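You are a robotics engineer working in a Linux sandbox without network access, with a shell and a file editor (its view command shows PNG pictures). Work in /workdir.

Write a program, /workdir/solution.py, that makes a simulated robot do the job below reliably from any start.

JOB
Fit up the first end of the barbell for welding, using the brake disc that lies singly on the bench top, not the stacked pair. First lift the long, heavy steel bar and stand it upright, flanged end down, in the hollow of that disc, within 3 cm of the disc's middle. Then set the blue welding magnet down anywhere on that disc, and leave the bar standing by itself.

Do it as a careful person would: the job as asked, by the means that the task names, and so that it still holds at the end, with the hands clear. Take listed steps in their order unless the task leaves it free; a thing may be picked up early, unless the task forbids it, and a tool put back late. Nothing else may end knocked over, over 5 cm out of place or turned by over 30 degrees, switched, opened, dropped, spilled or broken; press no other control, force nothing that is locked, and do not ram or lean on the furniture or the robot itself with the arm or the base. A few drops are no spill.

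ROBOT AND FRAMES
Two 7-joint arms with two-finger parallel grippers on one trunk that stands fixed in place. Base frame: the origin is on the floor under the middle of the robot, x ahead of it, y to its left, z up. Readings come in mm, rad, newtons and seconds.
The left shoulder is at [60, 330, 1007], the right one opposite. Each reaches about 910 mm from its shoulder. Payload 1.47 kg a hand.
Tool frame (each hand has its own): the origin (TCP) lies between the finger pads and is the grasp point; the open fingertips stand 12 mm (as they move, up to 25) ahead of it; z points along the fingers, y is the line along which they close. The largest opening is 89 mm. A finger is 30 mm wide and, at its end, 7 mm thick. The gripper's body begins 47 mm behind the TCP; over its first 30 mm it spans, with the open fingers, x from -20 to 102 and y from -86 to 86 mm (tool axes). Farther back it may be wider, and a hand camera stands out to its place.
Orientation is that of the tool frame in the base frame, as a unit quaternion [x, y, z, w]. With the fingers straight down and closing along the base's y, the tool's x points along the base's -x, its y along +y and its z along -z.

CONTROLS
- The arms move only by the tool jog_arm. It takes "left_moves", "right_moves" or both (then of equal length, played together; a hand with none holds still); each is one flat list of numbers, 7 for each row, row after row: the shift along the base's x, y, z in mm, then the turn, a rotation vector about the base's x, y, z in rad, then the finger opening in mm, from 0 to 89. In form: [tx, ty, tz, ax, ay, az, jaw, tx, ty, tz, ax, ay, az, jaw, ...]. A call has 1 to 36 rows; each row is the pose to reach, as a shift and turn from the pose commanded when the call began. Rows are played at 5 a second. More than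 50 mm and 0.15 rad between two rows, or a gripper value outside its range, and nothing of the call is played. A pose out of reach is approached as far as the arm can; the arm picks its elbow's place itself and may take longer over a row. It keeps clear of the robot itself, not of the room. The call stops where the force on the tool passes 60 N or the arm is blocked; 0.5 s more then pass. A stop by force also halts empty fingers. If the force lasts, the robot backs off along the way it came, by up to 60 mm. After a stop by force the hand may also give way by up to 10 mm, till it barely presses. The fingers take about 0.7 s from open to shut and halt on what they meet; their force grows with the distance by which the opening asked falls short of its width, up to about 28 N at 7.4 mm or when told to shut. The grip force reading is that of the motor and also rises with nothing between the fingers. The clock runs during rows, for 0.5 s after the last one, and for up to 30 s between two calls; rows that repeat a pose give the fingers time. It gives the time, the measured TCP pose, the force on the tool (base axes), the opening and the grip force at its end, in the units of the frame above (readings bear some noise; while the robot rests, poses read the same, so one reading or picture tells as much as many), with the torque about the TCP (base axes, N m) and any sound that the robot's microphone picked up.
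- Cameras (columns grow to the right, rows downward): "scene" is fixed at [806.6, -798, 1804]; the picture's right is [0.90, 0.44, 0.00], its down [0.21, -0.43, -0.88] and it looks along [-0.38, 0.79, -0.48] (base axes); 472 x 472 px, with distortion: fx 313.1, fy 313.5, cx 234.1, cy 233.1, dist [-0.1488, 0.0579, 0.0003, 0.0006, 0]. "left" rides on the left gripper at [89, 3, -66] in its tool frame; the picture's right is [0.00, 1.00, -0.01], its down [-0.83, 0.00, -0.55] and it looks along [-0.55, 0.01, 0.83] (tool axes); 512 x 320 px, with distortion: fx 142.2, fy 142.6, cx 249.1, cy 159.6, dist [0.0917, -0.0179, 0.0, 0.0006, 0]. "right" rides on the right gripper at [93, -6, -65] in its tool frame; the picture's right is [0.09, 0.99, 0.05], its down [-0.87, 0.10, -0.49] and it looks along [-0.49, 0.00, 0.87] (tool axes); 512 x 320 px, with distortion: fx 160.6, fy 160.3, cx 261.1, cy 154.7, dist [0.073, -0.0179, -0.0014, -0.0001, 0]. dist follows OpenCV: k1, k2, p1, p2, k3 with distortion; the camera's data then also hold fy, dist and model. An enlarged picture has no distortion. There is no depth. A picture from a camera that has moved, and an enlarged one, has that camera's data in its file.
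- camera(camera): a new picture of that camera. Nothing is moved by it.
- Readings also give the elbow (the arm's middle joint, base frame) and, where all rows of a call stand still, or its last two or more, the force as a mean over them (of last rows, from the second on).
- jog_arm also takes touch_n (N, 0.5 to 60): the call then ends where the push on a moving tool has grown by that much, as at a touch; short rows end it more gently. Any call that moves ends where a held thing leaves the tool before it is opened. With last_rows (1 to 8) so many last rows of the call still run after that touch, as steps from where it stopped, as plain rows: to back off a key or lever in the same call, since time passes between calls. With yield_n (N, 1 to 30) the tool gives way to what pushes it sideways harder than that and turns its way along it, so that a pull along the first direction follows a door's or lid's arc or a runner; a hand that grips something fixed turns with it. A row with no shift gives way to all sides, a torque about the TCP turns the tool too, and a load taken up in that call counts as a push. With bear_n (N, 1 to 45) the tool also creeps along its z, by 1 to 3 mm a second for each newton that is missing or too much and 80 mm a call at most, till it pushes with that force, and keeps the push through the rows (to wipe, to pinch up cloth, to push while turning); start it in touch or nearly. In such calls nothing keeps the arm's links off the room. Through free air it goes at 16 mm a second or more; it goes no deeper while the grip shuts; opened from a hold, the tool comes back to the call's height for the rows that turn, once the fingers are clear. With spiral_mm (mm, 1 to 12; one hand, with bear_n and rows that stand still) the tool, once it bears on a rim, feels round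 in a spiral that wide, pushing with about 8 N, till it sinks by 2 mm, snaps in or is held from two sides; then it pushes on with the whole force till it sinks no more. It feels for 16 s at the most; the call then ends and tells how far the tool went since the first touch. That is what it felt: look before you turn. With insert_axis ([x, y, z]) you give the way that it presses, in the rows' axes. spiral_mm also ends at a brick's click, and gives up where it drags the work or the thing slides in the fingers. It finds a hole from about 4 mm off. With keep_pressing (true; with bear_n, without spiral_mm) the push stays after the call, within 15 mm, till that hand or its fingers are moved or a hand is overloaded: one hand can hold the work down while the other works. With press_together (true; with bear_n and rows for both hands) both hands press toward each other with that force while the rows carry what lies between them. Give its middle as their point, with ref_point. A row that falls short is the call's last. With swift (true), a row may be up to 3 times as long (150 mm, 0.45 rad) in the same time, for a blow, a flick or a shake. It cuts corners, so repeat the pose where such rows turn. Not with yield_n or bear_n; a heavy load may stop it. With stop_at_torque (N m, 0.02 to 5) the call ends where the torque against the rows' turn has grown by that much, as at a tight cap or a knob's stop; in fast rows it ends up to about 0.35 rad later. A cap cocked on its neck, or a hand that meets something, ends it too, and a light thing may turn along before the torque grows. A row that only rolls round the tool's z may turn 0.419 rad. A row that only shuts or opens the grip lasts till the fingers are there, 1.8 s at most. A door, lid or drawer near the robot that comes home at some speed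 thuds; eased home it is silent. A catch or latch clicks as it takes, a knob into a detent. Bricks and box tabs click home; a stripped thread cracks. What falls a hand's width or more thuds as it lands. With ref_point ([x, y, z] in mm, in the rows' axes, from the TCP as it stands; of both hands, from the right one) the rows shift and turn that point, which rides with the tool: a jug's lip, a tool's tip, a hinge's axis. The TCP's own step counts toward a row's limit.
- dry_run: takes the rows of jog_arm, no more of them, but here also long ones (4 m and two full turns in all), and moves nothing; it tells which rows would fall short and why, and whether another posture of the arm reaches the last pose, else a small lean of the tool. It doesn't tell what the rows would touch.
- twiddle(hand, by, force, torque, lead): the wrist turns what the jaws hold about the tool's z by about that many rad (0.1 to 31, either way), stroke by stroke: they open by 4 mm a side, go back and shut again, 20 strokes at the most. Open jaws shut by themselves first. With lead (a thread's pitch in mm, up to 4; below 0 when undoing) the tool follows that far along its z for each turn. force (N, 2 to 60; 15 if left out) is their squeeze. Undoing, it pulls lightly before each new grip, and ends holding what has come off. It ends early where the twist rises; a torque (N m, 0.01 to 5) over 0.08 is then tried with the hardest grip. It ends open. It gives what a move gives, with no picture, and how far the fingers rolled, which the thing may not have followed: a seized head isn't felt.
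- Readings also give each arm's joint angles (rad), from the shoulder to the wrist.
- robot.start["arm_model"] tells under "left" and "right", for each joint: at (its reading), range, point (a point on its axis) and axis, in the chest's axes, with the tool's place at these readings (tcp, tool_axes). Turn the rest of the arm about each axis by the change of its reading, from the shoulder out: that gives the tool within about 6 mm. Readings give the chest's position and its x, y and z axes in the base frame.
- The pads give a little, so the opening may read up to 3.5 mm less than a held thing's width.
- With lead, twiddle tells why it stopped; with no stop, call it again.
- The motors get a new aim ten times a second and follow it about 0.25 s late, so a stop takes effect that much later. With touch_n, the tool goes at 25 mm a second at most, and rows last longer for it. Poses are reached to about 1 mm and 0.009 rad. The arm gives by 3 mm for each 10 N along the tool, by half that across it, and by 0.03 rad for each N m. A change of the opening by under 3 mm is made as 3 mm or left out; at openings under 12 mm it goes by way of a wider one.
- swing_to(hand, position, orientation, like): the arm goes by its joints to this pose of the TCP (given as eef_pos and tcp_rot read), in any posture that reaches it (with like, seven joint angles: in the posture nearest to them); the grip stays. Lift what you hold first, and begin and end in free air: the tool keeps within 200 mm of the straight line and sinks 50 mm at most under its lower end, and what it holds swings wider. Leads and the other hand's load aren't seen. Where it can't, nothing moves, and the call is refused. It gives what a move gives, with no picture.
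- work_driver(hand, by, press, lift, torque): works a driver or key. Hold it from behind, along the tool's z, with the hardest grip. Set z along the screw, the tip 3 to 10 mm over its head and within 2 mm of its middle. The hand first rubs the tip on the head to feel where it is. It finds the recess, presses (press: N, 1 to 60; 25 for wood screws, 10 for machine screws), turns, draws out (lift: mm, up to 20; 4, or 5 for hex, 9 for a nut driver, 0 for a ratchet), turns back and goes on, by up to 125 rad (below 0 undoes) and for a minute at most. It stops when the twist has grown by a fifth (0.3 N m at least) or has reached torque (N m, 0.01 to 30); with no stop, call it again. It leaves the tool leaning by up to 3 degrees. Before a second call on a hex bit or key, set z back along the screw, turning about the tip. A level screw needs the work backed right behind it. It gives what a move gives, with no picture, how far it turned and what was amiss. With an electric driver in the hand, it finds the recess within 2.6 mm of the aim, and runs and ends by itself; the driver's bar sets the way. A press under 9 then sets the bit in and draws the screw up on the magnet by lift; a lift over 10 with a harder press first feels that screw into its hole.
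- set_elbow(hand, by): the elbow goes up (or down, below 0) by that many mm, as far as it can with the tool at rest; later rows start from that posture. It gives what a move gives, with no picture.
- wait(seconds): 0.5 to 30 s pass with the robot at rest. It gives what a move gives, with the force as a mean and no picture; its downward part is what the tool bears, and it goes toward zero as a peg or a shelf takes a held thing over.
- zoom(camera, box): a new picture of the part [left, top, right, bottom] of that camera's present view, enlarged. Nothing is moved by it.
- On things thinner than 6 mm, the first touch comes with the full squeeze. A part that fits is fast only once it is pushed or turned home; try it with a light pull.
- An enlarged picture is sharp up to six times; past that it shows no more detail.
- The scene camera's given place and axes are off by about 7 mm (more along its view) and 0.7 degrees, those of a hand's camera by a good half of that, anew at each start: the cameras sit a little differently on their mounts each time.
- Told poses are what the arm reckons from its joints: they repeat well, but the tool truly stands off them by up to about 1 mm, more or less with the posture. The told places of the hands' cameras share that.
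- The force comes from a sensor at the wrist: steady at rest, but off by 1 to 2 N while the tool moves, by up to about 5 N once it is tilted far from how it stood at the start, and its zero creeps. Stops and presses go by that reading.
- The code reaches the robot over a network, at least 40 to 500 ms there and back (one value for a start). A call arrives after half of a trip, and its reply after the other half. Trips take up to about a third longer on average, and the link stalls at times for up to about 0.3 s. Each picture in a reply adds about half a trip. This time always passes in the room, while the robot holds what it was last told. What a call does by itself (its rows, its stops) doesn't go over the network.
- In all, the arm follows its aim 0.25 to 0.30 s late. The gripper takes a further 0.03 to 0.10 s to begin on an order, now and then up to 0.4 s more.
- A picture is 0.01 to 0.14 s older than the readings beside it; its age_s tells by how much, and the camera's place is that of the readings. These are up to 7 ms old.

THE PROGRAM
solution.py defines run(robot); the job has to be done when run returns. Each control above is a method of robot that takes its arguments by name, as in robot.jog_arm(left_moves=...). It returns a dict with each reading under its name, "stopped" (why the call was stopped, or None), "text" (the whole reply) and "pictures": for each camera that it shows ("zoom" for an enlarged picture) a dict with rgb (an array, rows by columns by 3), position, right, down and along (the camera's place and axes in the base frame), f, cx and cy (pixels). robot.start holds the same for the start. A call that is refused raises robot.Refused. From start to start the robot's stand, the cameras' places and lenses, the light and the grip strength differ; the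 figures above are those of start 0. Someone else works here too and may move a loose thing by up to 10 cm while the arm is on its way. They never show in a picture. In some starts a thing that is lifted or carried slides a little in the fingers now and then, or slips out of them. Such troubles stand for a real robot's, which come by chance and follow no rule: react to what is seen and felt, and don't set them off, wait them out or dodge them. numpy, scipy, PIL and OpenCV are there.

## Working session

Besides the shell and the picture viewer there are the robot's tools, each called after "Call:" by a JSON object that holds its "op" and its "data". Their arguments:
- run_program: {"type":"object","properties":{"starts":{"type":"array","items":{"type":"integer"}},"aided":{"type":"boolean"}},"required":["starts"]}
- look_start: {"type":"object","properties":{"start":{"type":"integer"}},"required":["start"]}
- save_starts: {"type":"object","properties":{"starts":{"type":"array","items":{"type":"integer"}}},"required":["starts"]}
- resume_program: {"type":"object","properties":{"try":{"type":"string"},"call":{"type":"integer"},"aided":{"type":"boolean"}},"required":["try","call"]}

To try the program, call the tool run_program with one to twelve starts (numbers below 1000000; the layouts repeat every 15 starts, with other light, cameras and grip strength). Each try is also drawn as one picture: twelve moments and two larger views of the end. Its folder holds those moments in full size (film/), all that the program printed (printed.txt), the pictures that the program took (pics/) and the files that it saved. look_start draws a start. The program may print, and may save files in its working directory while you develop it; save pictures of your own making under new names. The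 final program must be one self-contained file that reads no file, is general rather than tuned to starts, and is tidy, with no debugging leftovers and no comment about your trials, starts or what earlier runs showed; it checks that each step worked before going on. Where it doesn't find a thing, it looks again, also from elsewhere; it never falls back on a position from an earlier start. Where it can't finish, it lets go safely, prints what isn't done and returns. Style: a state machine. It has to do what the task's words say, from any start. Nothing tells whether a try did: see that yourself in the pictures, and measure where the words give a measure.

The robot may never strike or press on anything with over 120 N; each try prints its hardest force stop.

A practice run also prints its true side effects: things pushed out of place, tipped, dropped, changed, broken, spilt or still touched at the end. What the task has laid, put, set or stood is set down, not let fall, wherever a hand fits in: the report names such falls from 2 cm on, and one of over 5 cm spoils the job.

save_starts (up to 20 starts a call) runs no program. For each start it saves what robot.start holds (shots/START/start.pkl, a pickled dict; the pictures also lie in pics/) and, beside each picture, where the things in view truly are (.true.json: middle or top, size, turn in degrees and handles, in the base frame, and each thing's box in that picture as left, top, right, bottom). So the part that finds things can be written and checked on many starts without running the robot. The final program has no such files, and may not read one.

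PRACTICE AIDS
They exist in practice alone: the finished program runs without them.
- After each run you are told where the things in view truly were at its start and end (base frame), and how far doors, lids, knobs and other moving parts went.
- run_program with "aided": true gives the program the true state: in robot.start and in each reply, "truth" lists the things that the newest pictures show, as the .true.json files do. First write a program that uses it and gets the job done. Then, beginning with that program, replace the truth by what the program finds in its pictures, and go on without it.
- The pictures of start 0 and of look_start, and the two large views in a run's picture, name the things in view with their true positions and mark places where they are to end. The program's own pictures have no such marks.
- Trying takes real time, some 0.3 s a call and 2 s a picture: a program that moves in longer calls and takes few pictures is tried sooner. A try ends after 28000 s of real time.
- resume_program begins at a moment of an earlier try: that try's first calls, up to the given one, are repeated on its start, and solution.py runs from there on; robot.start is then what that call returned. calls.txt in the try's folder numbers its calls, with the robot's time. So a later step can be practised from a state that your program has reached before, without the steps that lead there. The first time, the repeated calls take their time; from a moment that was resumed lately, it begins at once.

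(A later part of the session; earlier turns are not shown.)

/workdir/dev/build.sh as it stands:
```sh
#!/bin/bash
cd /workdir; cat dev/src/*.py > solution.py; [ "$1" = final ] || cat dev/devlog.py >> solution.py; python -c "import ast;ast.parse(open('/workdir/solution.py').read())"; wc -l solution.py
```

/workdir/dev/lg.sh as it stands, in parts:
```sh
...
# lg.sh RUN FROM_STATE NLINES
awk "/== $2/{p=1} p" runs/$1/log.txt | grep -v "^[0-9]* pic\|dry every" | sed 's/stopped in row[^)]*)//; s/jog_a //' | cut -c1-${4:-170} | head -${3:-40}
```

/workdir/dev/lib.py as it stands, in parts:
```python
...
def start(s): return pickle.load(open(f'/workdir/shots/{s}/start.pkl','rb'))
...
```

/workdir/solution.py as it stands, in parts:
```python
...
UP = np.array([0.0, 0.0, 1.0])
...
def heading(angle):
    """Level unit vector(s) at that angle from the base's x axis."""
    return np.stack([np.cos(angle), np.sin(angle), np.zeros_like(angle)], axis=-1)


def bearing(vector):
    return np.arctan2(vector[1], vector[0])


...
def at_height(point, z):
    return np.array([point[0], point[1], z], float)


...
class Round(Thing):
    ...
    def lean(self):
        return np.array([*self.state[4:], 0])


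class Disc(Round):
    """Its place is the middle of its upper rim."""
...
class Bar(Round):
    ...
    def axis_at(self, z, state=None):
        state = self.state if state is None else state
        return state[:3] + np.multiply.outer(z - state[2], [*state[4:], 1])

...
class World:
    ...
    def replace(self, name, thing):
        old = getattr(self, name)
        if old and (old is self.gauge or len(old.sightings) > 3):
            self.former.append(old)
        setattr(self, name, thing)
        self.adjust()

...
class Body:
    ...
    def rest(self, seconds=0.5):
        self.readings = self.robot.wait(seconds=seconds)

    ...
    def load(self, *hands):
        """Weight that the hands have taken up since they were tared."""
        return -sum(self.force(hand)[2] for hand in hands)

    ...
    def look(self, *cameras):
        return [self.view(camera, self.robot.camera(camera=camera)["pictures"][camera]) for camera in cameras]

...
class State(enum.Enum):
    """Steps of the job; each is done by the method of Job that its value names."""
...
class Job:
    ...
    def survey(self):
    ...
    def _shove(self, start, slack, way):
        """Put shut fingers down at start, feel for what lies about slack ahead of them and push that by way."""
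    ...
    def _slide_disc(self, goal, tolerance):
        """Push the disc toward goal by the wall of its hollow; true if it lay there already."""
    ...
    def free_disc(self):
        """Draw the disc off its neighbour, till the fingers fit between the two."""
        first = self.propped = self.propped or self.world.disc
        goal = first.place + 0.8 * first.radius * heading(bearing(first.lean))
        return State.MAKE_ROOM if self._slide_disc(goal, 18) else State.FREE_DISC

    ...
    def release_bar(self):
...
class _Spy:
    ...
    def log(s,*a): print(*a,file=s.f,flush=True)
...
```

```bash
cd /workdir && awk '/== free_disc/{p=1} /== plan_holds/{p=0} p' runs/035_start156/log.txt | sed 's/stopped in row[^)]*)//; s/jog_a //' | cut -c1-190 | grep -v "w88.9  $" | grep -v swing; echo; grep -o "disc2\?([^)]*)" runs/035_start171/log.txt | uniq | tr '\n' ' '; grep -o "disc2([^)]*)" runs/035_start156/log.txt | tail -2
```

```text
== free_disc pic 5
13 27s |r 381 -165 1317 F -0.2 0.3 0.3 T -0.02 0.01 -0.06 w88.8  
14 30s |r 456 -65 1208 F 0.3 -0.3 0.1 T 0.05 0.06 0.01 w88.8  
16 35s |r 530 39 1098 F -0.3 0.0 -0.1 T -0.01 -0.04 0.00 w88.8  
17 36s |r 530 39 1098 F 0.3 -0.3 -0.2 T 0.05 0.03 0.00 w0.0  
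18 43s |r 530 39 1024 F 0.4 -0.5 0.1 T 0.07 0.05 0.00 w0.0  
19 50s |r 529 38 948 F 0.1 -0.5 0.0 T 0.07 0.01 0.01 w0.0  
20 54s |r 530 38 907 F 0.2 -0.7 0.6 T 0.04 0.04 0.02 w0.0 disc(543 69 909 832 -88 19) : TOUCH
21 55s |r 529 38 915 F 0.2 -0.5 0.2 T 0.07 0.02 0.00 w0.0 disc(543 69 909 833 -88 19) 
22 wait 57s |r 529 38 915 F 0.1 -0.4 0.2 T 0.06 0.01 0.00 w0.0  
23 60s |r 520 20 916 F 0.6 0.6 0.0 T -0.02 0.06 0.02 w0.0  : TOUCH
24 61s |r 519 18 916 F 2.7 6.3 0.2 T 0.08 -0.06 0.07 w0.0 disc(542 68 909 833 -88 19) 
25 63s |r 517 13 918 F 3.4 7.6 0.1 T 0.09 -0.08 0.04 w0.0 disc(540 63 908 834 -88 18) 
26 64s |r 515 8 918 F 4.8 8.6 -0.4 T 0.16 -0.10 0.02 w0.0 disc(539 60 897 850 -89 8) 
27 66s |r 512 2 920 F 3.0 6.9 4.5 T 0.12 0.06 -0.03 w0.0 disc(537 57 897 850 -89 8) 
28 67s |r 511 -1 920 F 6.0 11.1 2.3 T 0.09 -0.05 -0.07 w0.0 disc(535 54 897 851 -89 8) 
29 69s |r 508 -6 920 F 6.4 11.8 2.4 T 0.16 -0.04 -0.08 w0.0 disc(533 50 896 851 -89 8) 
30 70s |r 506 -12 920 F 6.9 11.2 2.0 T 0.17 0.03 -0.06 w0.0 disc(529 44 896 852 -88 7) 
31 72s |r 503 -17 920 F 6.1 11.6 2.8 T 0.08 -0.02 -0.09 w0.0 disc(527 39 896 852 -88 7) 
32 73s |r 500 -23 920 F 5.3 11.1 2.7 T 0.03 -0.07 -0.08 w0.0 disc(524 33 895 853 -88 7) 
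33 75s |r 498 -27 920 F 6.2 12.5 2.8 T 0.06 -0.05 -0.09 w0.0 disc(521 29 895 853 -88 7) 
34 76s |r 496 -33 920 F 6.3 12.2 2.6 T 0.16 0.00 -0.08 w0.0 disc(519 23 895 853 -88 7) 
35 78s |r 493 -38 920 F 5.7 13.3 2.4 T 0.08 -0.02 -0.05 w0.0 disc(516 18 895 854 -88 6) 
36 79s |r 490 -44 921 F 4.6 11.6 3.3 T 0.04 0.01 -0.02 w0.0 disc(513 10 887 864 -88 0) 
37 81s |r 489 -47 921 F 7.5 15.6 3.2 T 0.16 -0.03 -0.07 w0.0 disc(511 7 887 864 -88 0) 
38 82s |r 486 -53 921 F 7.6 15.4 2.7 T 0.14 -0.10 -0.04 w0.0 disc(508 2 887 864 -88 0) 
39 84s |r 484 -57 921 F 8.0 15.9 2.7 T 0.15 -0.03 -0.04 w0.0 disc(506 -3 887 864 -88 0) 
40 85s |r 481 -64 922 F 6.9 14.6 3.4 T 0.12 0.03 -0.02 w0.0 disc(503 -9 887 864 -88 0) 
41 86s |r 479 -68 921 F 6.1 15.6 4.6 T 0.05 -0.03 -0.02 w0.0 disc(501 -14 887 864 -88 0) 
42 88s |r 476 -74 922 F 5.5 14.6 5.7 T 0.10 0.00 0.00 w0.0 disc(498 -20 887 864 -88 0) 
43 90s |r 480 -69 915 F -0.1 -0.1 0.1 T 0.01 -0.01 0.02 w0.0  
44 92s |r 480 -69 1009 F 0.2 -0.2 -0.2 T 0.03 0.04 0.01 w0.0  
45 94s |r 484 -139 1058 F 0.5 0.3 0.2 T -0.06 0.07 0.01 w0.0  
46 95s |r 484 -139 1058 F 0.3 0.2 0.0 T -0.04 0.06 0.01 w88.5  
47 97s |r 399 -234 1243 F 0.7 0.1 0.4 T 0.03 0.14 0.00 w88.5  
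48 100s |r 315 -330 1426 F 0.4 0.4 0.6 T 0.04 0.13 -0.04 w88.5  
    find_disc p8 (array([497.3, -22.2, 901.3, 131.8,  -0. ,  -0. ]), 'lrs') 1s
== free_disc pic 8
== make_room pic 8
    find_disc p11 (array([612.5, 251.4, 901. , 128.4,  -0. ,   0. ]), 'lr') 1s
55 106s |l 292 228 1425 F -0.2 1.9 1.2 T -0.06 0.14 -0.29 w88.8  
56 108s |l 381 191 1316 F 0.0 1.3 1.0 T -0.11 0.08 -0.15 w88.8  
57 110s |l 466 153 1209 F 0.1 0.5 0.5 T -0.06 0.03 -0.03 w88.8  
58 112s |l 555 114 1098 F 0.0 0.6 -0.4 T -0.10 -0.02 0.00 w88.8  
59 114s |l 555 114 1098 F 0.0 0.3 -0.2 T -0.06 -0.01 -0.01 w0.0  
60 121s |l 556 114 1023 F 0.4 0.6 0.2 T -0.10 0.05 0.00 w0.0  
61 128s |l 556 114 949 F -0.2 0.3 -0.3 T -0.06 -0.03 -0.01 w0.0  
62 134s |l 556 115 891 F 0.2 1.4 0.1 T -0.12 0.01 -0.01 w0.0  : TOUCH
63 135s |l 555 115 899 F 0.1 0.8 -0.6 T -0.12 0.00 0.00 w0.0  
64 wait 136s |l 555 115 899 F -0.1 0.4 -0.4 T -0.07 -0.02 -0.01 w0.0  
65 138s |l 559 123 899 F -0.1 -0.2 0.2 T -0.03 0.01 0.00 w0.0  : TOUCH
66 140s |l 559 123 899 F -3.1 -5.8 0.3 T 0.01 -0.04 0.07 w0.0  
67 141s |l 559 123 899 F -5.3 -13.8 -0.1 T 0.12 -0.05 0.12 w0.0  
68 143s |l 561 128 899 F -5.9 -13.9 0.0 T 0.16 -0.10 0.13 w0.0 disc2(618 259 887 864 142 0) 
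69 144s |l 563 133 899 F -7.4 -14.6 0.9 T 0.17 -0.10 0.12 w0.0 disc2(620 264 887 864 142 0) 
70 146s |l 565 139 900 F -6.7 -14.0 1.4 T 0.11 -0.05 0.14 w0.0 disc2(623 270 887 864 142 0) 
71 147s |l 568 146 900 F -4.7 -13.9 0.0 T 0.13 -0.05 0.08 w0.0 disc2(626 276 887 864 142 0) 
72 149s |l 570 152 900 F -4.1 -13.3 -0.3 T 0.16 -0.02 -0.01 w0.0 disc2(628 283 887 864 141 0) 
73 150s |l 572 156 900 F -5.7 -12.7 1.8 T 0.12 -0.04 -0.06 w0.0 disc2(630 286 887 864 141 0) 
74 152s |l 569 151 899 F 0.4 0.1 0.1 T 0.00 0.07 0.00 w0.0  
75 154s |l 569 150 1009 F -0.1 -0.2 0.2 T 0.04 -0.02 0.00 w0.0  
76 156s |l 608 92 1059 F -0.1 0.3 0.5 T -0.04 -0.02 0.01 w0.0  
77 157s |l 608 93 1059 F 0.2 0.1 0.2 T -0.03 0.04 0.00 w88.5  
78 160s |l 504 139 1181 F 0.8 0.4 0.3 T -0.06 0.11 -0.04 w88.5  
79 162s |l 399 183 1303 F 0.8 0.7 0.6 T -0.06 0.11 -0.13 w88.5  
80 164s |l 292 229 1427 F 0.1 1.6 1.8 T 0.01 0.20 -0.31 w88.5  
81 165s |l 315 331 1425 F -0.6 1.6 1.1 T -0.14 0.07 -0.32 w88.5  
== make_room pic 11
    find_disc p14 None 6s
85 174s |l 357 312 1342 F -0.6 1.8 1.3 T -0.13 0.09 -0.34 w88.5  
86 175s |l 399 297 1259 F -0.5 1.9 1.2 T -0.12 0.08 -0.36 w88.5  
    find_disc p17 None 10s
90 188s |l 357 314 1341 F -0.3 1.5 0.9 T -0.11 0.05 -0.29 w88.5  
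91 190s |l 314 330 1426 F 0.1 1.9 0.9 T -0.17 0.07 -0.36 w88.5  
92 192s |r 376 -177 1337 F 0.0 0.5 0.1 T 0.01 0.05 -0.06 w88.5  
93 194s |r 439 -24 1248 F -0.4 0.4 0.6 T -0.04 0.08 -0.06 w88.5  
94 197s |r 500 130 1158 F 0.0 0.4 -0.3 T 0.00 0.06 0.02 w88.5  
    find_disc p20 (array([627.6, 283.1, 904.7, 128.4,   0. ,   0. ]), 'rrr') 4s
== return_disc pic 20
98 202s |r 503 97 1145 F 0.2 1.4 -0.3 T -0.09 0.04 -0.08 w88.5  
99 204s |r 505 65 1128 F 0.1 0.5 -0.3 T -0.02 0.03 0.00 w88.5  
100 206s |r 508 33 1114 F -0.1 0.5 -0.5 T -0.06 -0.02 -0.03 w88.5  
101 207s |r 510 1 1099 F -0.4 0.5 -0.4 T -0.07 -0.04 0.00 w88.5  
102 208s |r 510 1 1099 F 0.5 -0.1 -0.4 T 0.00 0.08 0.00 w0.0  
103 215s |r 510 2 1023 F 0.4 -0.1 0.2 T 0.01 0.06 0.01 w0.0  
104 222s |r 510 1 949 F 0.0 0.2 -0.1 T -0.04 0.01 0.02 w0.0  
105 228s |r 510 1 889 F 0.1 -0.3 0.5 T 0.00 0.04 0.00 w0.0  : TOUCH
106 229s |r 510 1 898 F 0.4 0.5 -0.2 T -0.06 0.06 0.01 w0.0  
107 wait 230s |r 510 1 897 F 0.6 0.5 -0.2 T -0.07 0.08 0.01 w0.0  
108 234s |r 524 26 898 F -0.8 -0.7 0.3 T 0.08 -0.08 0.00 w0.0  : TOUCH
109 236s |r 524 25 898 F -13.9 -12.9 5.4 T 0.08 -0.09 -0.06 w0.0  
110 237s |r 528 30 898 F -10.9 -13.2 6.3 T 0.08 -0.07 -0.09 w0.0 disc(502 -15 887 864 -89 0) 
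111 238s |r 532 34 897 F -9.3 -13.0 4.7 T 0.11 -0.07 -0.11 w0.0 disc(506 -11 887 864 -89 0) 
112 240s |r 535 40 897 F -9.4 -14.2 5.5 T 0.04 0.01 -0.12 w0.0 disc(509 -6 887 864 -89 0) 
113 242s |r 538 44 898 F -12.0 -15.7 7.1 T 0.00 -0.16 -0.13 w0.0 disc(512 -2 887 864 -89 0) 
114 243s |r 542 50 898 F -9.2 -13.9 5.7 T 0.07 -0.09 -0.08 w0.0 disc(516 4 887 864 -89 0) 
115 244s |r 545 55 897 F -8.5 -13.7 4.1 T 0.11 -0.08 -0.04 w0.0 disc(520 9 887 864 -89 0) 
116 246s |r 548 59 898 F -10.2 -16.3 6.3 T 0.11 -0.04 -0.01 w0.0 disc(522 13 887 864 -89 0) 
117 247s |r 551 65 898 F -8.5 -14.7 5.9 T 0.08 -0.08 0.00 w0.0 disc(526 19 887 864 -89 0) 
118 249s |r 554 70 898 F -9.0 -14.9 5.9 T 0.02 -0.04 -0.03 w0.0 disc(529 24 887 864 -89 0) 
119 250s |r 557 75 897 F -8.6 -15.2 4.3 T 0.08 -0.06 0.03 w0.0 disc(531 29 887 864 -89 0) 
120 252s |r 560 80 897 F -7.3 -14.1 3.8 T 0.10 -0.06 0.01 w0.0 disc(534 35 887 864 -89 0) 
121 253s |r 564 86 897 F -7.7 -13.0 3.0 T -0.01 -0.13 -0.11 w0.0 disc(538 41 887 864 -89 0) 
122 255s |r 557 83 897 F -0.5 -0.4 0.2 T 0.04 -0.05 0.00 w0.0  
123 257s |r 557 82 1008 F -0.4 0.0 0.0 T 0.00 -0.04 0.00 w0.0  
124 259s |r 585 18 1060 F -0.2 -0.4 0.3 T 0.05 -0.01 0.00 w0.0  
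125 260s |r 585 18 1059 F -0.4 -0.3 0.1 T 0.03 -0.04 0.01 w88.8  
126 262s |r 517 -68 1151 F -0.5 0.0 0.1 T -0.01 -0.04 -0.02 w88.8  
127 264s |r 449 -156 1242 F -0.6 -0.6 0.1 T 0.11 -0.05 -0.01 w88.8  
128 266s |r 382 -243 1333 F -0.1 -0.1 0.3 T 0.07 0.01 -0.03 w88.8  
129 268s |r 314 -330 1425 F 0.0 -0.4 -0.3 T 0.14 -0.04 -0.01 w88.8  
    find_disc p23 (array([538.4,  38.9, 901.7, 131.6,  -0. ,   0. ]), 'lrs') 1s
== return_disc pic 23

disc(539 59 897 850 -89 8) disc(538 58 897 850 -89 8) disc(536 53 896 851 -89 8) disc(534 47 896 851 -89 8) disc(532 42 896 852 -89 7) disc(529 36 895 852 -89 7) disc(527 31 895 853 -89 7) disc(524 26 895 853 -89 7) disc(522 21 895 853 -89 6) disc(519 16 894 854 -89 6) disc(517 11 887 864 -89 0) disc(515 7 887 864 -89 0) disc(512 2 887 864 -89 0) disc(510 -3 887 864 -88 0) disc(507 -9 887 864 -88 0) disc(504 -13 887 864 -88 0) disc(501 -19 887 864 -87 0) disc(499 -24 887 864 -87 0) disc(496 -29 887 864 -87 0) disc(494 -32 887 864 -87 0) disc2(617 259 887 864 142 0) disc2(620 265 887 864 142 0) disc2(622 270 887 864 142 0) disc2(624 277 887 864 142 0) disc2(626 282 887 864 142 0) disc2(627 284 887 864 142 0) disc(496 -30 887 864 -88 0) disc(500 -24 887 864 -88 0) disc(503 -20 887 864 -87 0) disc(506 -15 887 864 -87 0) disc(509 -11 887 864 -87 0) disc(513 -5 887 864 -87 0) disc(516 0 887 864 -87 0) disc(518 5 887 864 -87 0) disc(521 11 887 864 -87 0) disc(524 15 887 864 -87 0) disc(527 21 887 864 -87 0) disc(530 26 887 864 -87 0) disc(532 32 887 864 -87 0) disc(534 35 887 864 -87 0) disc2(628 283 887 864 141 0)
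disc2(630 286 887 864 141 0)
```

```bash
cd /workdir && head -30 runs/035_start171/log.txt | cut -c1-200 | grep -n "disc"; cat > dev/e11.py <<'E'

def run(robot):
    spy=_Spy(robot); job=Job(spy); spy.job=job; w=job.world; b=job.body
    spy.state='survey'; job.survey(); c=spy.T['brake disc']['centre']; home=w.disc.place
    if spy.T['brake disc']['tilt']>3:
        for k in range(3): b.rest(20); b.look('scene'); print(spy.T['brake disc']['centre'],spy.T['brake disc']['tilt'])
    elif c[1]<-30:
        job._slide_disc(home+[38,0,0],5); print('38 only')
    else:
        job._slide_disc(home+[75,0,0],5); print(spy.T['brake disc']['centre']); job._slide_disc(home+[10,0,0],5); print('75 and back')
E
bash dev/build.sh; cat dev/e11.py >> solution.py
```

```text
4:    find_disc p2 None 11s
5:    find_all p2 ['disc']  bar[srllr/5] 455.7 318.6 1312.3 14.1 0.0 0.1 magnet[srllr/5] 436.4 -171.5 873.4 -43.7 70.6 c13 14s
14:    find_disc p5 (array([538.5,  56. , 927. , 130.7,  -8. , -17.2]), 'srllrlrs') 4s
15:    find_all p5 []  bar[srllrslr/8] 454.2 316.2 1312.3 14.3 0.0 0.1 disc[srllrlrs/8] 538.5 56.0 927.0 130.7 -8.0 -17.2 magnet[srllrslr/8] 435.3 -171.3 875.7 -43.9 70.1 c24 4s
16:== free_disc pic 5
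27:23 jog_a 72s |r 516 9 915 F 0.3 0.2 -0.1 T -0.03 0.04 0.00 w0.0 disc(539 59 897 850 -89 8) stopped in row 16 (right hand): TOUCH
28:24 jog_a 73s |r 514 6 916 F 1.8 4.6 -0.8 T 0.07 -0.02 0.07 w0.0 disc(538 58 897 850 -89 8) 
29:25 jog_a 74s |r 511 1 916 F 2.2 4.9 0.0 T 0.07 0.02 0.07 w0.0 disc(536 53 896 851 -89 8) 
30:26 jog_a 76s |r 509 -4 916 F 1.9 5.1 0.0 T 0.07 -0.01 0.05 w0.0 disc(534 47 896 851 -89 8) 
1627 solution.py
```

Call:
{"op": "run_program", "data": {"starts": [156,171,152,163], "aided": true}}

```text
start 156: the program ran to its end; ended at 89 s after 18 calls; force stops 0; side effects: none; picture: runs/036_start156/film.png
truly, at the start (base frame, mm): steel barbell bar middle [454.0, 316.0, 1360.0], turned -104.0 degrees; rusty disc hub top [545.0, 74.0, 894.0], turned -101.0 degrees; welding magnet middle [418.0, -155.0, 872.0], turned -89.0 degrees; brake disc middle [543.0, 69.0, 909.0], turned -88.0 degrees; welding gauntlet middle [302.0, 410.0, 878.0]; welding gauntlet middle [485.0, 556.0, 878.0]; brake disc middle [616.0, 254.0, 887.0], turned 142.0 degrees
truly, at the end (base frame, mm): steel barbell bar middle [454.0, 316.0, 1360.0], turned -104.0 degrees; rusty disc hub top [545.0, 74.0, 894.0], turned -101.0 degrees; welding magnet middle [418.0, -155.0, 872.0], turned -89.0 degrees; brake disc middle [543.0, 69.0, 909.0], turned -88.0 degrees
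[543.0, 69.0, 909.0] 19
[543.0, 69.0, 909.0] 19
[543.0, 69.0, 909.0] 19

start 171: the program ran to its end; ended at 101 s after 18 calls; force stops 0; side effects: none; picture: runs/036_start171/film.png
truly, at the start (base frame, mm): steel barbell bar middle [454.0, 316.0, 1360.0], turned -104.0 degrees; rusty disc hub top [542.0, 67.0, 893.0], turned -100.0 degrees; welding magnet middle [418.0, -155.0, 872.0], turned -89.0 degrees; brake disc middle [540.0, 62.0, 908.0], turned -88.0 degrees; welding gauntlet middle [302.0, 410.0, 878.0]; welding gauntlet middle [485.0, 556.0, 878.0]; brake disc middle [616.0, 254.0, 887.0], turned 142.0 degrees
truly, at the end (base frame, mm): steel barbell bar middle [454.0, 316.0, 1360.0], turned -104.0 degrees; rusty disc hub top [542.0, 67.0, 893.0], turned -100.0 degrees; welding magnet middle [418.0, -155.0, 872.0], turned -89.0 degrees; brake disc middle [540.0, 62.0, 908.0], turned -88.0 degrees
[540.0, 62.0, 908.0] 18
[540.0, 62.0, 908.0] 18
[540.0, 62.0, 908.0] 18

start 152: the program ran to its end; ended at 90 s after 44 calls; force stops 0; side effects: none; picture: runs/036_start152/film.png
truly, at the start (base frame, mm): steel barbell bar middle [514.0, 194.0, 1398.0], turned -96.0 degrees; rusty disc hub top [538.0, -45.0, 900.0], turned -108.0 degrees; welding magnet middle [402.0, -234.0, 900.0], turned -96.0 degrees; brake disc middle [538.0, -45.0, 916.0], turned -96.0 degrees; welding gauntlet middle [496.0, 403.0, 907.0]; paste tub lid middle [634.0, -351.0, 984.0], turned 35.0 degrees; lid middle [715.0, 264.0, 1101.0], turned 132.0 degrees; cutting paste tub middle [634.0, -351.0, 941.0], turned 35.0 degrees; welding gauntlet middle [556.0, 531.0, 906.0]; steel practice plate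 middle [524.0, -559.0, 896.0], turned -93.0 degrees
truly, at the end (base frame, mm): steel barbell bar middle [514.0, 194.0, 1398.0], turned -96.0 degrees; rusty disc hub top [575.0, -39.0, 900.0], turned -109.0 degrees; welding magnet middle [402.0, -234.0, 900.0], turned -96.0 degrees; brake disc middle [575.0, -39.0, 916.0], turned -97.0 degrees
truly, parts that move: front hinge leaf turns from 0 (shut) to 180 (open) degrees: -0 at the start, -0 to -0 on the way, -0 at the end; back hinge leaf turns from 0 (shut) to 180 (open) degrees: -0 at the start, -0 to -0 on the way, -0 at the end; top drawer slides from 0 (shut) to 354 (open) mm: 0 at the start, 0 to 0 on the way, 0 at the end; second drawer slides from 0 (shut) to 354 (open) mm: 0 at the start, 0 to 0 on the way, 0 at the end
38 only

start 163: the program ran to its end; ended at 172 s after 87 calls; force stops 0; side effects: none; picture: runs/036_start163/film.png
truly, at the start (base frame, mm): steel barbell bar middle [473.0, 220.0, 1213.0], turned -92.0 degrees; rusty disc hub top [513.0, -14.0, 778.0], turned -104.0 degrees; welding magnet middle [390.0, -210.0, 779.0], turned -92.0 degrees; brake disc middle [513.0, -14.0, 792.0], turned -92.0 degrees
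truly, at the end (base frame, mm): steel barbell bar middle [473.0, 220.0, 1213.0], turned -92.0 degrees; rusty disc hub top [530.0, -16.0, 778.0], turned -106.0 degrees; welding magnet middle [390.0, -210.0, 779.0], turned -92.0 degrees; brake disc middle [530.0, -16.0, 792.0], turned -94.0 degrees
truly, parts that move: front hinge leaf turns from 0 (shut) to 180 (open) degrees: -0 at the start, -0 to -0 on the way, -0 at the end; back hinge leaf turns from 0 (shut) to 180 (open) degrees: -0 at the start, -0 to -0 on the way, -0 at the end; top drawer slides from 0 (shut) to 350 (open) mm: 0 at the start, 0 to 0 on the way, 0 at the end; second drawer slides from 0 (shut) to 350 (open) mm: 0 at the start, 0 to 0 on the way, 0 at the end
[588.0, -10.0, 792.0]
75 and back
```

```bash
cd /workdir && python - <<'E'
import pickle
K={tuple(round(float(x)) for x in pickle.load(open(f'shots/{s}/start.pkl','rb'))['pictures']['scene']['position']):s for s in(6,21,36,51,66)}
open('dev/e12.py','w').write(f'''
KEY={K}
def run(robot):
    spy=_Spy(robot); job=Job(spy); spy.job=job; w=job.world; b=job.body
    s=KEY[tuple(round(float(x)) for x in robot.start['pictures']['scene']['position'])]
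    spy.state='survey'; job.survey(); c=np.array(spy.T['brake disc']['centre']); c2=np.array(spy.T['disc2']['centre']); u=heading(bearing(c2-c))
    d1,d2={{6:(19,46),21:(2,68),36:(None,68),51:(30,None),66:(12,None)}}[s]
    if d2 is None: job._shove(w.disc.place-26*u,35,-d1*u)
    else:
        job.free_disc(); job._shove((w.disc.place+c2)/2,-20,d2*u)
        if d1 is not None: job._slide_disc(c-d1*u,3)
    b.look('left','right','scene'); print(np.array(spy.T['brake disc']['centre'])-c,spy.T['brake disc']['tilt'],np.array(spy.T['disc2']['centre'])-c2)
''')
E
bash dev/build.sh; cat dev/e12.py >> solution.py
```

```text
1627 solution.py
```

Call:
{"op": "run_program", "data": {"starts": [6,21,36,51,66], "aided": true}}

```text
start 6: the program crashed; ended at 101 s after 53 calls; force stops 0; side effects: disc was pushed out of place; picture: runs/037_start6/film.png
truly, at the start (base frame, mm): steel barbell bar middle [454.0, 316.0, 1360.0], turned -104.0 degrees; rusty disc hub top [545.0, 74.0, 894.0], turned -101.0 degrees; welding magnet middle [418.0, -155.0, 872.0], turned -89.0 degrees; brake disc middle [543.0, 69.0, 909.0], turned -88.0 degrees; welding gauntlet middle [302.0, 410.0, 878.0]; welding gauntlet middle [485.0, 556.0, 878.0]; brake disc middle [616.0, 254.0, 887.0], turned 142.0 degrees
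truly, at the end (base frame, mm): steel barbell bar middle [454.0, 316.0, 1360.0], turned -104.0 degrees; rusty disc hub top [500.0, -10.0, 871.0], turned -96.0 degrees; welding magnet middle [418.0, -155.0, 872.0], turned -89.0 degrees; brake disc middle [500.0, -10.0, 887.0], turned -84.0 degrees
truly, parts that move: front hinge leaf turns from 0 (shut) to 180 (open) degrees: -0 at the start, -0 to -0 on the way, -0 at the end; top drawer slides from 0 (shut) to 391 (open) mm: 0 at the start, 0 to 0 on the way, 0 at the end; second drawer slides from 0 (shut) to 391 (open) mm: 0 at the start, 0 to 0 on the way, 0 at the end
Traceback (most recent call last):
  File "solution.py", line 1637, in run
    job.free_disc(); job._shove((w.disc.place+c2)/2,-20,d2*u)
                     ~~~~~~~~~~^^^^^^^^^^^^^^^^^^^^^^^^^^^^^^
  File "solution.py", line 1095, in _shove
    self._hover(hand, start, yaw)
    ~~~~~~~~~~~^^^^^^^^^^^^^^^^^^
  File "solution.py", line 1074, in _hover
    self.body.travel(hand, *(arm.posture(point + height * UP, DOWNWARD, yaw) for height in (220, 160, 100)))
    ~~~~~~~~~~~~~~~~^^^^^^^^^^^^^^^^^^^^^^^^^^^^^^^^^^^^^^^^^^^^^^^^^^^^^^^^^^^^^^^^^^^^^^^^^^^^^^^^^^^^^^^^
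  File "solution.py", line 919, in travel
    raise Trouble(f"the {hand} arm finds no free way")
<run_path>.Trouble: the left arm finds no free way

start 21: the program crashed; ended at 98 s after 53 calls; force stops 0; side effects: disc was pushed out of place; picture: runs/037_start21/film.png
truly, at the start (base frame, mm): steel barbell bar middle [454.0, 316.0, 1360.0], turned -104.0 degrees; rusty disc hub top [544.0, 72.0, 894.0], turned -101.0 degrees; welding magnet middle [418.0, -155.0, 872.0], turned -89.0 degrees; brake disc middle [542.0, 67.0, 909.0], turned -88.0 degrees; welding gauntlet middle [302.0, 410.0, 878.0]; welding gauntlet middle [485.0, 556.0, 878.0]; brake disc middle [616.0, 254.0, 887.0], turned 142.0 degrees
truly, at the end (base frame, mm): steel barbell bar middle [454.0, 316.0, 1360.0], turned -104.0 degrees; rusty disc hub top [497.0, -14.0, 871.0], turned -100.0 degrees; welding magnet middle [418.0, -155.0, 872.0], turned -89.0 degrees; brake disc middle [497.0, -14.0, 887.0], turned -88.0 degrees
truly, parts that move: front hinge leaf turns from 0 (shut) to 180 (open) degrees: -0 at the start, -0 to -0 on the way, -0 at the end; top drawer slides from 0 (shut) to 391 (open) mm: 0 at the start, 0 to 0 on the way, 0 at the end; second drawer slides from 0 (shut) to 391 (open) mm: 0 at the start, 0 to 0 on the way, 0 at the end
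Traceback (most recent call last):
  File "solution.py", line 1637, in run
    job.free_disc(); job._shove((w.disc.place+c2)/2,-20,d2*u)
                     ~~~~~~~~~~^^^^^^^^^^^^^^^^^^^^^^^^^^^^^^
  File "solution.py", line 1095, in _shove
    self._hover(hand, start, yaw)
    ~~~~~~~~~~~^^^^^^^^^^^^^^^^^^
  File "solution.py", line 1074, in _hover
    self.body.travel(hand, *(arm.posture(point + height * UP, DOWNWARD, yaw) for height in (220, 160, 100)))
    ~~~~~~~~~~~~~~~~^^^^^^^^^^^^^^^^^^^^^^^^^^^^^^^^^^^^^^^^^^^^^^^^^^^^^^^^^^^^^^^^^^^^^^^^^^^^^^^^^^^^^^^^
  File "solution.py", line 919, in travel
    raise Trouble(f"the {hand} arm finds no free way")
<run_path>.Trouble: the left arm finds no free way

start 36: the program crashed; ended at 98 s after 52 calls; force stops 0; side effects: disc was pushed out of place; picture: runs/037_start36/film.png
truly, at the start (base frame, mm): steel barbell bar middle [454.0, 316.0, 1360.0], turned -104.0 degrees; rusty disc hub top [544.0, 72.0, 894.0], turned -101.0 degrees; welding magnet middle [418.0, -155.0, 872.0], turned -89.0 degrees; brake disc middle [542.0, 67.0, 909.0], turned -88.0 degrees; welding gauntlet middle [302.0, 410.0, 878.0]; welding gauntlet middle [485.0, 556.0, 878.0]; brake disc middle [616.0, 254.0, 887.0], turned 142.0 degrees
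truly, at the end (base frame, mm): steel barbell bar middle [454.0, 316.0, 1360.0], turned -104.0 degrees; rusty disc hub top [496.0, -20.0, 871.0], turned -100.0 degrees; welding magnet middle [418.0, -155.0, 872.0], turned -89.0 degrees; brake disc middle [496.0, -20.0, 887.0], turned -88.0 degrees
truly, parts that move: front hinge leaf turns from 0 (shut) to 180 (open) degrees: -0 at the start, -0 to -0 on the way, -0 at the end; top drawer slides from 0 (shut) to 391 (open) mm: 0 at the start, 0 to 0 on the way, 0 at the end; second drawer slides from 0 (shut) to 391 (open) mm: 0 at the start, 0 to 0 on the way, 0 at the end
Traceback (most recent call last):
  File "solution.py", line 1637, in run
    job.free_disc(); job._shove((w.disc.place+c2)/2,-20,d2*u)
                     ~~~~~~~~~~^^^^^^^^^^^^^^^^^^^^^^^^^^^^^^
  File "solution.py", line 1095, in _shove
    self._hover(hand, start, yaw)
    ~~~~~~~~~~~^^^^^^^^^^^^^^^^^^
  File "solution.py", line 1074, in _hover
    self.body.travel(hand, *(arm.posture(point + height * UP, DOWNWARD, yaw) for height in (220, 160, 100)))
    ~~~~~~~~~~~~~~~~^^^^^^^^^^^^^^^^^^^^^^^^^^^^^^^^^^^^^^^^^^^^^^^^^^^^^^^^^^^^^^^^^^^^^^^^^^^^^^^^^^^^^^^^
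  File "solution.py", line 919, in travel
    raise Trouble(f"the {hand} arm finds no free way")
<run_path>.Trouble: the left arm finds no free way

start 51: the program ran to its end; ended at 78 s after 38 calls; force stops 0; side effects: disc was pushed out of place; picture: runs/037_start51/film.png
truly, at the start (base frame, mm): steel barbell bar middle [454.0, 316.0, 1360.0], turned -104.0 degrees; rusty disc hub top [544.0, 71.0, 894.0], turned -101.0 degrees; welding magnet middle [418.0, -155.0, 872.0], turned -89.0 degrees; brake disc middle [542.0, 66.0, 909.0], turned -88.0 degrees; welding gauntlet middle [302.0, 410.0, 878.0]; welding gauntlet middle [485.0, 556.0, 878.0]; brake disc middle [615.0, 254.0, 887.0], turned 142.0 degrees
truly, at the end (base frame, mm): steel barbell bar middle [454.0, 316.0, 1360.0], turned -104.0 degrees; rusty disc hub top [529.0, 44.0, 880.0], turned -101.0 degrees; welding magnet middle [418.0, -155.0, 872.0], turned -89.0 degrees; brake disc middle [529.0, 42.0, 896.0], turned -89.0 degrees
truly, parts that move: front hinge leaf turns from 0 (shut) to 180 (open) degrees: -0 at the start, -0 to -0 on the way, -0 at the end; top drawer slides from 0 (shut) to 391 (open) mm: 0 at the start, 0 to 0 on the way, 0 at the end; second drawer slides from 0 (shut) to 391 (open) mm: 0 at the start, 0 to 0 on the way, 0 at the end
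[-13. -24. -13.] 7 [1. 0. 0.]

start 66: the program ran to its end; ended at 85 s after 35 calls; force stops 0; side effects: disc was pushed out of place; picture: runs/037_start66/film.png
truly, at the start (base frame, mm): steel barbell bar middle [454.0, 316.0, 1360.0], turned -104.0 degrees; rusty disc hub top [544.0, 71.0, 894.0], turned -101.0 degrees; welding magnet middle [418.0, -155.0, 872.0], turned -89.0 degrees; brake disc middle [542.0, 66.0, 909.0], turned -88.0 degrees; welding gauntlet middle [302.0, 410.0, 878.0]; welding gauntlet middle [485.0, 556.0, 878.0]; brake disc middle [616.0, 254.0, 887.0], turned 142.0 degrees
truly, at the end (base frame, mm): steel barbell bar middle [454.0, 316.0, 1360.0], turned -104.0 degrees; rusty disc hub top [538.0, 56.0, 881.0], turned -101.0 degrees; welding magnet middle [418.0, -155.0, 872.0], turned -89.0 degrees; brake disc middle [537.0, 54.0, 897.0], turned -89.0 degrees
truly, parts that move: front hinge leaf turns from 0 (shut) to 180 (open) degrees: -0 at the start, -0 to -0 on the way, -0 at the end; top drawer slides from 0 (shut) to 391 (open) mm: 0 at the start, 0 to 0 on the way, 0 at the end; second drawer slides from 0 (shut) to 391 (open) mm: 0 at the start, 0 to 0 on the way, 0 at the end
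[ -5. -12. -12.] 8 [0. 0. 0.]
```

```bash
cd /workdir && for s in 6 21 36; do grep "864 -8[0-9] 0)" runs/037_start$s/log.txt | sed -n 3p | cut -c1-120; done; python - <<'E'
import pickle
P={s:f'shots/{s}/start.pkl' for s in(6,21,36,51,66)}; P.update({s:f'runs/035_start{s}/start.pkl' for s in(156,171)})
K={tuple(round(float(x)) for x in pickle.load(open(p,'rb'))['pictures']['scene']['position']):s for s,p in P.items()}
open('dev/e12.py','w').write(f'''
KEY={K}
def run(robot):
    spy=_Spy(robot); job=Job(spy); spy.job=job; w=job.world; b=job.body
    s=KEY[tuple(round(float(x)) for x in robot.start['pictures']['scene']['position'])]
    spy.state='survey'; job.survey(); c=np.array(spy.T['brake disc']['centre']); c2=np.array(spy.T['disc2']['centre']); u=heading(bearing(c2-c))
    try:
        if s==6: v=np.cross(u,UP); job._shove(w.disc.place+20*v,35,18*v)
        else:
            job._slide_disc(w.disc.place-78*u,3); job._slide_disc(c-{{156:18,171:0,21:10}}[s]*u,3)
    except Trouble as e: print(e)
    b.look('left','right','scene'); print(np.array(spy.T['brake disc']['centre'])-c,spy.T['brake disc']['tilt'],np.array(spy.T['disc2']['centre'])-c2)
''')
E
bash dev/build.sh; cat dev/e12.py >> solution.py
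```

```text
40 jog_a 83s |r 480 -55 926 F 11.2 26.5 6.0 T 0.52 -0.12 -0.01 w0.0 disc(507 5 887 864 -85 0) 
39 jog_a 79s |r 484 -51 923 F 7.5 18.9 6.1 T 0.20 -0.02 -0.13 w0.0 disc(506 4 887 864 -88 0) 
38 jog_a 80s |r 483 -55 921 F 5.7 12.3 2.7 T 0.13 0.00 -0.05 w0.0 disc(505 -1 887 864 -88 0) 
1627 solution.py
```

Call:
{"op": "run_program", "data": {"starts": [6,156,171,21], "aided": true}}

```text
start 6: the program ran to its end; ended at 76 s after 39 calls; force stops 0; side effects: none; picture: runs/038_start6/film.png
truly, at the start (base frame, mm): steel barbell bar middle [454.0, 316.0, 1360.0], turned -104.0 degrees; rusty disc hub top [545.0, 74.0, 894.0], turned -101.0 degrees; welding magnet middle [418.0, -155.0, 872.0], turned -89.0 degrees; brake disc middle [543.0, 69.0, 909.0], turned -88.0 degrees; welding gauntlet middle [302.0, 410.0, 878.0]; welding gauntlet middle [485.0, 556.0, 878.0]; brake disc middle [616.0, 254.0, 887.0], turned 142.0 degrees
truly, at the end (base frame, mm): steel barbell bar middle [454.0, 316.0, 1360.0], turned -104.0 degrees; rusty disc hub top [545.0, 74.0, 894.0], turned -101.0 degrees; welding magnet middle [418.0, -155.0, 872.0], turned -89.0 degrees; brake disc middle [543.0, 69.0, 909.0], turned -88.0 degrees
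truly, parts that move: front hinge leaf turns from 0 (shut) to 180 (open) degrees: -0 at the start, -0 to -0 on the way, -0 at the end; top drawer slides from 0 (shut) to 391 (open) mm: 0 at the start, 0 to 0 on the way, 0 at the end; back hinge leaf turns from 0 (shut) to 180 (open) degrees: -0 at the start, -0 to -0 on the way, -0 at the end; second drawer slides from 0 (shut) to 391 (open) mm: 0 at the start, 0 to 0 on the way, 0 at the end
[0. 0. 0.] 19 [0. 0. 0.]

start 156: the program ran to its end; ended at 173 s after 87 calls; force stops 0; side effects: disc was pushed out of place; picture: runs/038_start156/film.png
truly, at the start (base frame, mm): steel barbell bar middle [454.0, 316.0, 1360.0], turned -104.0 degrees; rusty disc hub top [545.0, 74.0, 894.0], turned -101.0 degrees; welding magnet middle [418.0, -155.0, 872.0], turned -89.0 degrees; brake disc middle [543.0, 69.0, 909.0], turned -88.0 degrees; welding gauntlet middle [302.0, 410.0, 878.0]; welding gauntlet middle [485.0, 556.0, 878.0]; brake disc middle [616.0, 254.0, 887.0], turned 142.0 degrees
truly, at the end (base frame, mm): steel barbell bar middle [454.0, 316.0, 1360.0], turned -104.0 degrees; rusty disc hub top [539.0, 51.0, 871.0], turned -104.0 degrees; welding magnet middle [418.0, -155.0, 872.0], turned -89.0 degrees; brake disc middle [539.0, 51.0, 887.0], turned -92.0 degrees
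truly, parts that move: front hinge leaf turns from 0 (shut) to 180 (open) degrees: -0 at the start, -0 to -0 on the way, -0 at the end; top drawer slides from 0 (shut) to 391 (open) mm: 0 at the start, 0 to 0 on the way, 0 at the end; second drawer slides from 0 (shut) to 391 (open) mm: 0 at the start, 0 to 0 on the way, 0 at the end; back hinge leaf turns from 0 (shut) to 180 (open) degrees: -0 at the start, -0 to -0 on the way, -0 at the end
[ -4. -18. -22.] 0 [15. 41.  0.]

start 171: the program ran to its end; ended at 188 s after 86 calls; force stops 0; side effects: disc was pushed out of place; disc was pushed out of place; picture: runs/038_start171/film.png
truly, at the start (base frame, mm): steel barbell bar middle [454.0, 316.0, 1360.0], turned -104.0 degrees; rusty disc hub top [542.0, 67.0, 893.0], turned -100.0 degrees; welding magnet middle [418.0, -155.0, 872.0], turned -89.0 degrees; brake disc middle [540.0, 62.0, 908.0], turned -88.0 degrees; welding gauntlet middle [302.0, 410.0, 878.0]; welding gauntlet middle [485.0, 556.0, 878.0]; brake disc middle [616.0, 254.0, 887.0], turned 142.0 degrees
truly, at the end (base frame, mm): steel barbell bar middle [454.0, 316.0, 1360.0], turned -104.0 degrees; rusty disc hub top [538.0, 60.0, 871.0], turned -106.0 degrees; welding magnet middle [418.0, -155.0, 872.0], turned -89.0 degrees; brake disc middle [538.0, 60.0, 887.0], turned -94.0 degrees
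truly, parts that move: front hinge leaf turns from 0 (shut) to 180 (open) degrees: -0 at the start, -0 to -0 on the way, -0 at the end; top drawer slides from 0 (shut) to 391 (open) mm: 0 at the start, 0 to 0 on the way, 0 at the end; second drawer slides from 0 (shut) to 391 (open) mm: 0 at the start, 0 to 0 on the way, 0 at the end; back hinge leaf turns from 0 (shut) to 180 (open) degrees: -0 at the start, -0 to -0 on the way, -0 at the end
[ -2.  -2. -21.] 0 [19. 48.  0.]

start 21: the program ran to its end; ended at 165 s after 87 calls; force stops 0; side effects: disc was pushed out of place; picture: runs/038_start21/film.png
truly, at the start (base frame, mm): steel barbell bar middle [454.0, 316.0, 1360.0], turned -104.0 degrees; rusty disc hub top [544.0, 72.0, 894.0], turned -101.0 degrees; welding magnet middle [418.0, -155.0, 872.0], turned -89.0 degrees; brake disc middle [542.0, 67.0, 909.0], turned -88.0 degrees; welding gauntlet middle [302.0, 410.0, 878.0]; welding gauntlet middle [485.0, 556.0, 878.0]; brake disc middle [616.0, 254.0, 887.0], turned 142.0 degrees
truly, at the end (base frame, mm): steel barbell bar middle [454.0, 316.0, 1360.0], turned -104.0 degrees; rusty disc hub top [544.0, 52.0, 871.0], turned -103.0 degrees; welding magnet middle [418.0, -155.0, 872.0], turned -89.0 degrees; brake disc middle [544.0, 52.0, 887.0], turned -91.0 degrees
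truly, parts that move: front hinge leaf turns from 0 (shut) to 180 (open) degrees: -0 at the start, -0 to -0 on the way, -0 at the end; top drawer slides from 0 (shut) to 391 (open) mm: 0 at the start, 0 to 0 on the way, 0 at the end; second drawer slides from 0 (shut) to 391 (open) mm: 0 at the start, 0 to 0 on the way, 0 at the end; back hinge leaf turns from 0 (shut) to 180 (open) degrees: -0 at the start, -0 to -0 on the way, -0 at the end
[  2. -15. -22.] 0 [17. 43.  0.]
```

```bash
cd /workdir && cat > dev/e13.py <<'E'

def run(robot):
    spy=_Spy(robot); job=Job(spy); spy.job=job; w=job.world; b=job.body
    spy.state='survey'; job.survey(); c=np.array(spy.T['brake disc']['centre']); c2=np.array(spy.T['disc2']['centre']); u=heading(bearing(c2-c))
    hub=np.array(spy.T['rusty disc hub']['top'])
    w.replace('disc',Disc([*at_height(hub-31*u,960),131,0,0],[1e-3]*6)); tr=w.track
    w.track=lambda n,*a,**k: 0.0 if n=='disc' else tr(n,*a,**k)
    def show(t):
        b.look('scene'); B=spy.T['steel barbell bar']; print(t,'bar-hub',(np.array(B['centre'])-spy.T['rusty disc hub']['top'])[:2],B['tilt'],B['foot_top_z'],'disc',spy.T['brake disc']['centre'],spy.T['brake disc']['tilt'],'seen foot',(w.bar.axis_at(890)-hub)[:2],w.bar.lean[:2]*57.3)
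    st=State.PLAN_HOLDS
    try:
        while st is not State.CHECK_SEAT:
            spy.log('==',st.value); spy.state=st.value; st=getattr(job,st.value)()
        show('seated'); job.TOLERANCE=99; job.release_bar(); show('released'); b.rest(10); show('later')
    except Trouble as e: print(e); show('trouble')
E
bash dev/build.sh; cat dev/e13.py >> solution.py
```

```text
1627 solution.py
```

Call:
{"op": "run_program", "data": {"starts": [6,156,171,36], "aided": true}}

```text
start 6: the program ran to its end; ended at 151 s after 96 calls; force stops 0; side effects: bar is still touched; picture: runs/039_start6/film.png
truly, at the start (base frame, mm): steel barbell bar middle [454.0, 316.0, 1360.0], turned -104.0 degrees; rusty disc hub top [545.0, 74.0, 894.0], turned -101.0 degrees; welding magnet middle [418.0, -155.0, 872.0], turned -89.0 degrees; brake disc middle [543.0, 69.0, 909.0], turned -88.0 degrees; welding gauntlet middle [302.0, 410.0, 878.0]; welding gauntlet middle [485.0, 556.0, 878.0]; brake disc middle [616.0, 254.0, 887.0], turned 142.0 degrees
truly, at the end (base frame, mm): steel barbell bar middle [540.0, 41.0, 1387.0], turned -124.0 degrees; rusty disc hub top [545.0, 73.0, 894.0], turned -101.0 degrees; welding magnet middle [418.0, -155.0, 872.0], turned -89.0 degrees; brake disc middle [543.0, 69.0, 909.0], turned -88.0 degrees; large steel washer middle [621.0, -110.0, 866.0], turned -86.0 degrees
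truly, parts that move: front hinge leaf turns from 0 (shut) to 180 (open) degrees: -0 at the start, -0 to -0 on the way, -0 at the end
seated bar-hub [-12. -30.] 0 [890.0, 1883.0] disc [543.0, 69.0, 909.0] 19 seen foot [-10.1 -27.5] [-0.1 -0.2]
released bar-hub [ -5. -32.] 1 [891.0, 1884.0] disc [543.0, 69.0, 909.0] 19 seen foot [ -9.  -27.5] [-1.5 -2.5]
later bar-hub [ -5. -32.] 1 [890.0, 1884.0] disc [543.0, 69.0, 909.0] 19 seen foot [ -9.  -27.5] [-1.5 -2.5]

start 156: the program ran to its end; ended at 137 s after 82 calls; force stops 0; side effects: bar is still touched; picture: runs/039_start156/film.png
truly, at the start (base frame, mm): steel barbell bar middle [454.0, 316.0, 1360.0], turned -104.0 degrees; rusty disc hub top [545.0, 74.0, 894.0], turned -101.0 degrees; welding magnet middle [418.0, -155.0, 872.0], turned -89.0 degrees; brake disc middle [543.0, 69.0, 909.0], turned -88.0 degrees; welding gauntlet middle [302.0, 410.0, 878.0]; welding gauntlet middle [485.0, 556.0, 878.0]; brake disc middle [616.0, 254.0, 887.0], turned 142.0 degrees
truly, at the end (base frame, mm): steel barbell bar middle [545.0, 41.0, 1387.0], turned -125.0 degrees; rusty disc hub top [545.0, 74.0, 894.0], turned -101.0 degrees; welding magnet middle [418.0, -155.0, 872.0], turned -89.0 degrees; brake disc middle [543.0, 69.0, 909.0], turned -88.0 degrees; large steel washer middle [621.0, -110.0, 866.0], turned -86.0 degrees
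truly, parts that move: front hinge leaf turns from 0 (shut) to 180 (open) degrees: -0 at the start, -0 to -0 on the way, -0 at the end
seated bar-hub [-10. -28.] 0 [890.0, 1883.0] disc [543.0, 69.0, 909.0] 19 seen foot [ -9.6 -27.2] [0.  0.1]
released bar-hub [  0. -33.] 2 [889.0, 1884.0] disc [543.0, 69.0, 909.0] 19 seen foot [ -9.2 -26.6] [-1.  -2.5]
later bar-hub [  0. -33.] 2 [889.0, 1884.0] disc [543.0, 69.0, 909.0] 19 seen foot [ -9.2 -26.6] [-1.  -2.5]

start 171: the program ran to its end; ended at 143 s after 81 calls; force stops 0; side effects: bar tipped; helmet tipped; bar on the floor; disc was pushed out of place; helmet was pushed out of place; stub was pushed out of place; picture: runs/039_start171/film.png
truly, at the start (base frame, mm): steel barbell bar middle [454.0, 316.0, 1360.0], turned -104.0 degrees; rusty disc hub top [542.0, 67.0, 893.0], turned -100.0 degrees; welding magnet middle [418.0, -155.0, 872.0], turned -89.0 degrees; brake disc middle [540.0, 62.0, 908.0], turned -88.0 degrees; welding gauntlet middle [302.0, 410.0, 878.0]; welding gauntlet middle [485.0, 556.0, 878.0]; brake disc middle [616.0, 254.0, 887.0], turned 142.0 degrees
truly, at the end (base frame, mm): steel barbell bar middle [672.0, -273.0, 1221.0], turned -140.0 degrees; rusty disc hub top [540.0, 63.0, 881.0], turned -101.0 degrees; welding magnet middle [418.0, -155.0, 872.0], turned -89.0 degrees; brake disc middle [539.0, 61.0, 897.0], turned -89.0 degrees; large steel washer middle [621.0, -110.0, 866.0], turned -86.0 degrees
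truly, parts that move: front hinge leaf turns from 0 (shut) to 180 (open) degrees: -0 at the start, -0 to -0 on the way, -0 at the end
seated bar-hub [-15. -28.] 0 [896.0, 1888.0] disc [540.0, 61.0, 897.0] 8 seen foot [-14.8 -30.6] [-0.1 -0. ]
the bar did not stay standing
trouble bar-hub [  63. -168.] 20 [871.0, 1837.0] disc [540.0, 61.0, 897.0] 8 seen foot [-13.3 -26.8] [2.4 1.3]

start 36: the program ran to its end; ended at 134 s after 84 calls; force stops 0; side effects: bar is still touched; picture: runs/039_start36/film.png
truly, at the start (base frame, mm): steel barbell bar middle [454.0, 316.0, 1360.0], turned -104.0 degrees; rusty disc hub top [544.0, 72.0, 894.0], turned -101.0 degrees; welding magnet middle [418.0, -155.0, 872.0], turned -89.0 degrees; brake disc middle [542.0, 67.0, 909.0], turned -88.0 degrees; welding gauntlet middle [302.0, 410.0, 878.0]; welding gauntlet middle [485.0, 556.0, 878.0]; brake disc middle [616.0, 254.0, 887.0], turned 142.0 degrees
truly, at the end (base frame, mm): steel barbell bar middle [538.0, 41.0, 1387.0], turned -125.0 degrees; rusty disc hub top [544.0, 71.0, 894.0], turned -101.0 degrees; welding magnet middle [418.0, -155.0, 872.0], turned -89.0 degrees; brake disc middle [542.0, 67.0, 909.0], turned -88.0 degrees; large steel washer middle [621.0, -110.0, 866.0], turned -86.0 degrees
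truly, parts that move: front hinge leaf turns from 0 (shut) to 180 (open) degrees: -0 at the start, -0 to -0 on the way, -0 at the end
seated bar-hub [-14. -27.] 0 [895.0, 1888.0] disc [542.0, 67.0, 909.0] 19 seen foot [-13.7 -29.8] [-0.2  0.2]
released bar-hub [ -7. -30.] 1 [890.0, 1883.0] disc [542.0, 67.0, 909.0] 19 seen foot [-13.7 -29.8] [-0.2  0.2]
later bar-hub [ -6. -30.] 1 [890.0, 1883.0] disc [542.0, 67.0, 909.0] 19 seen foot [-13.7 -29.8] [-0.2  0.2]
```

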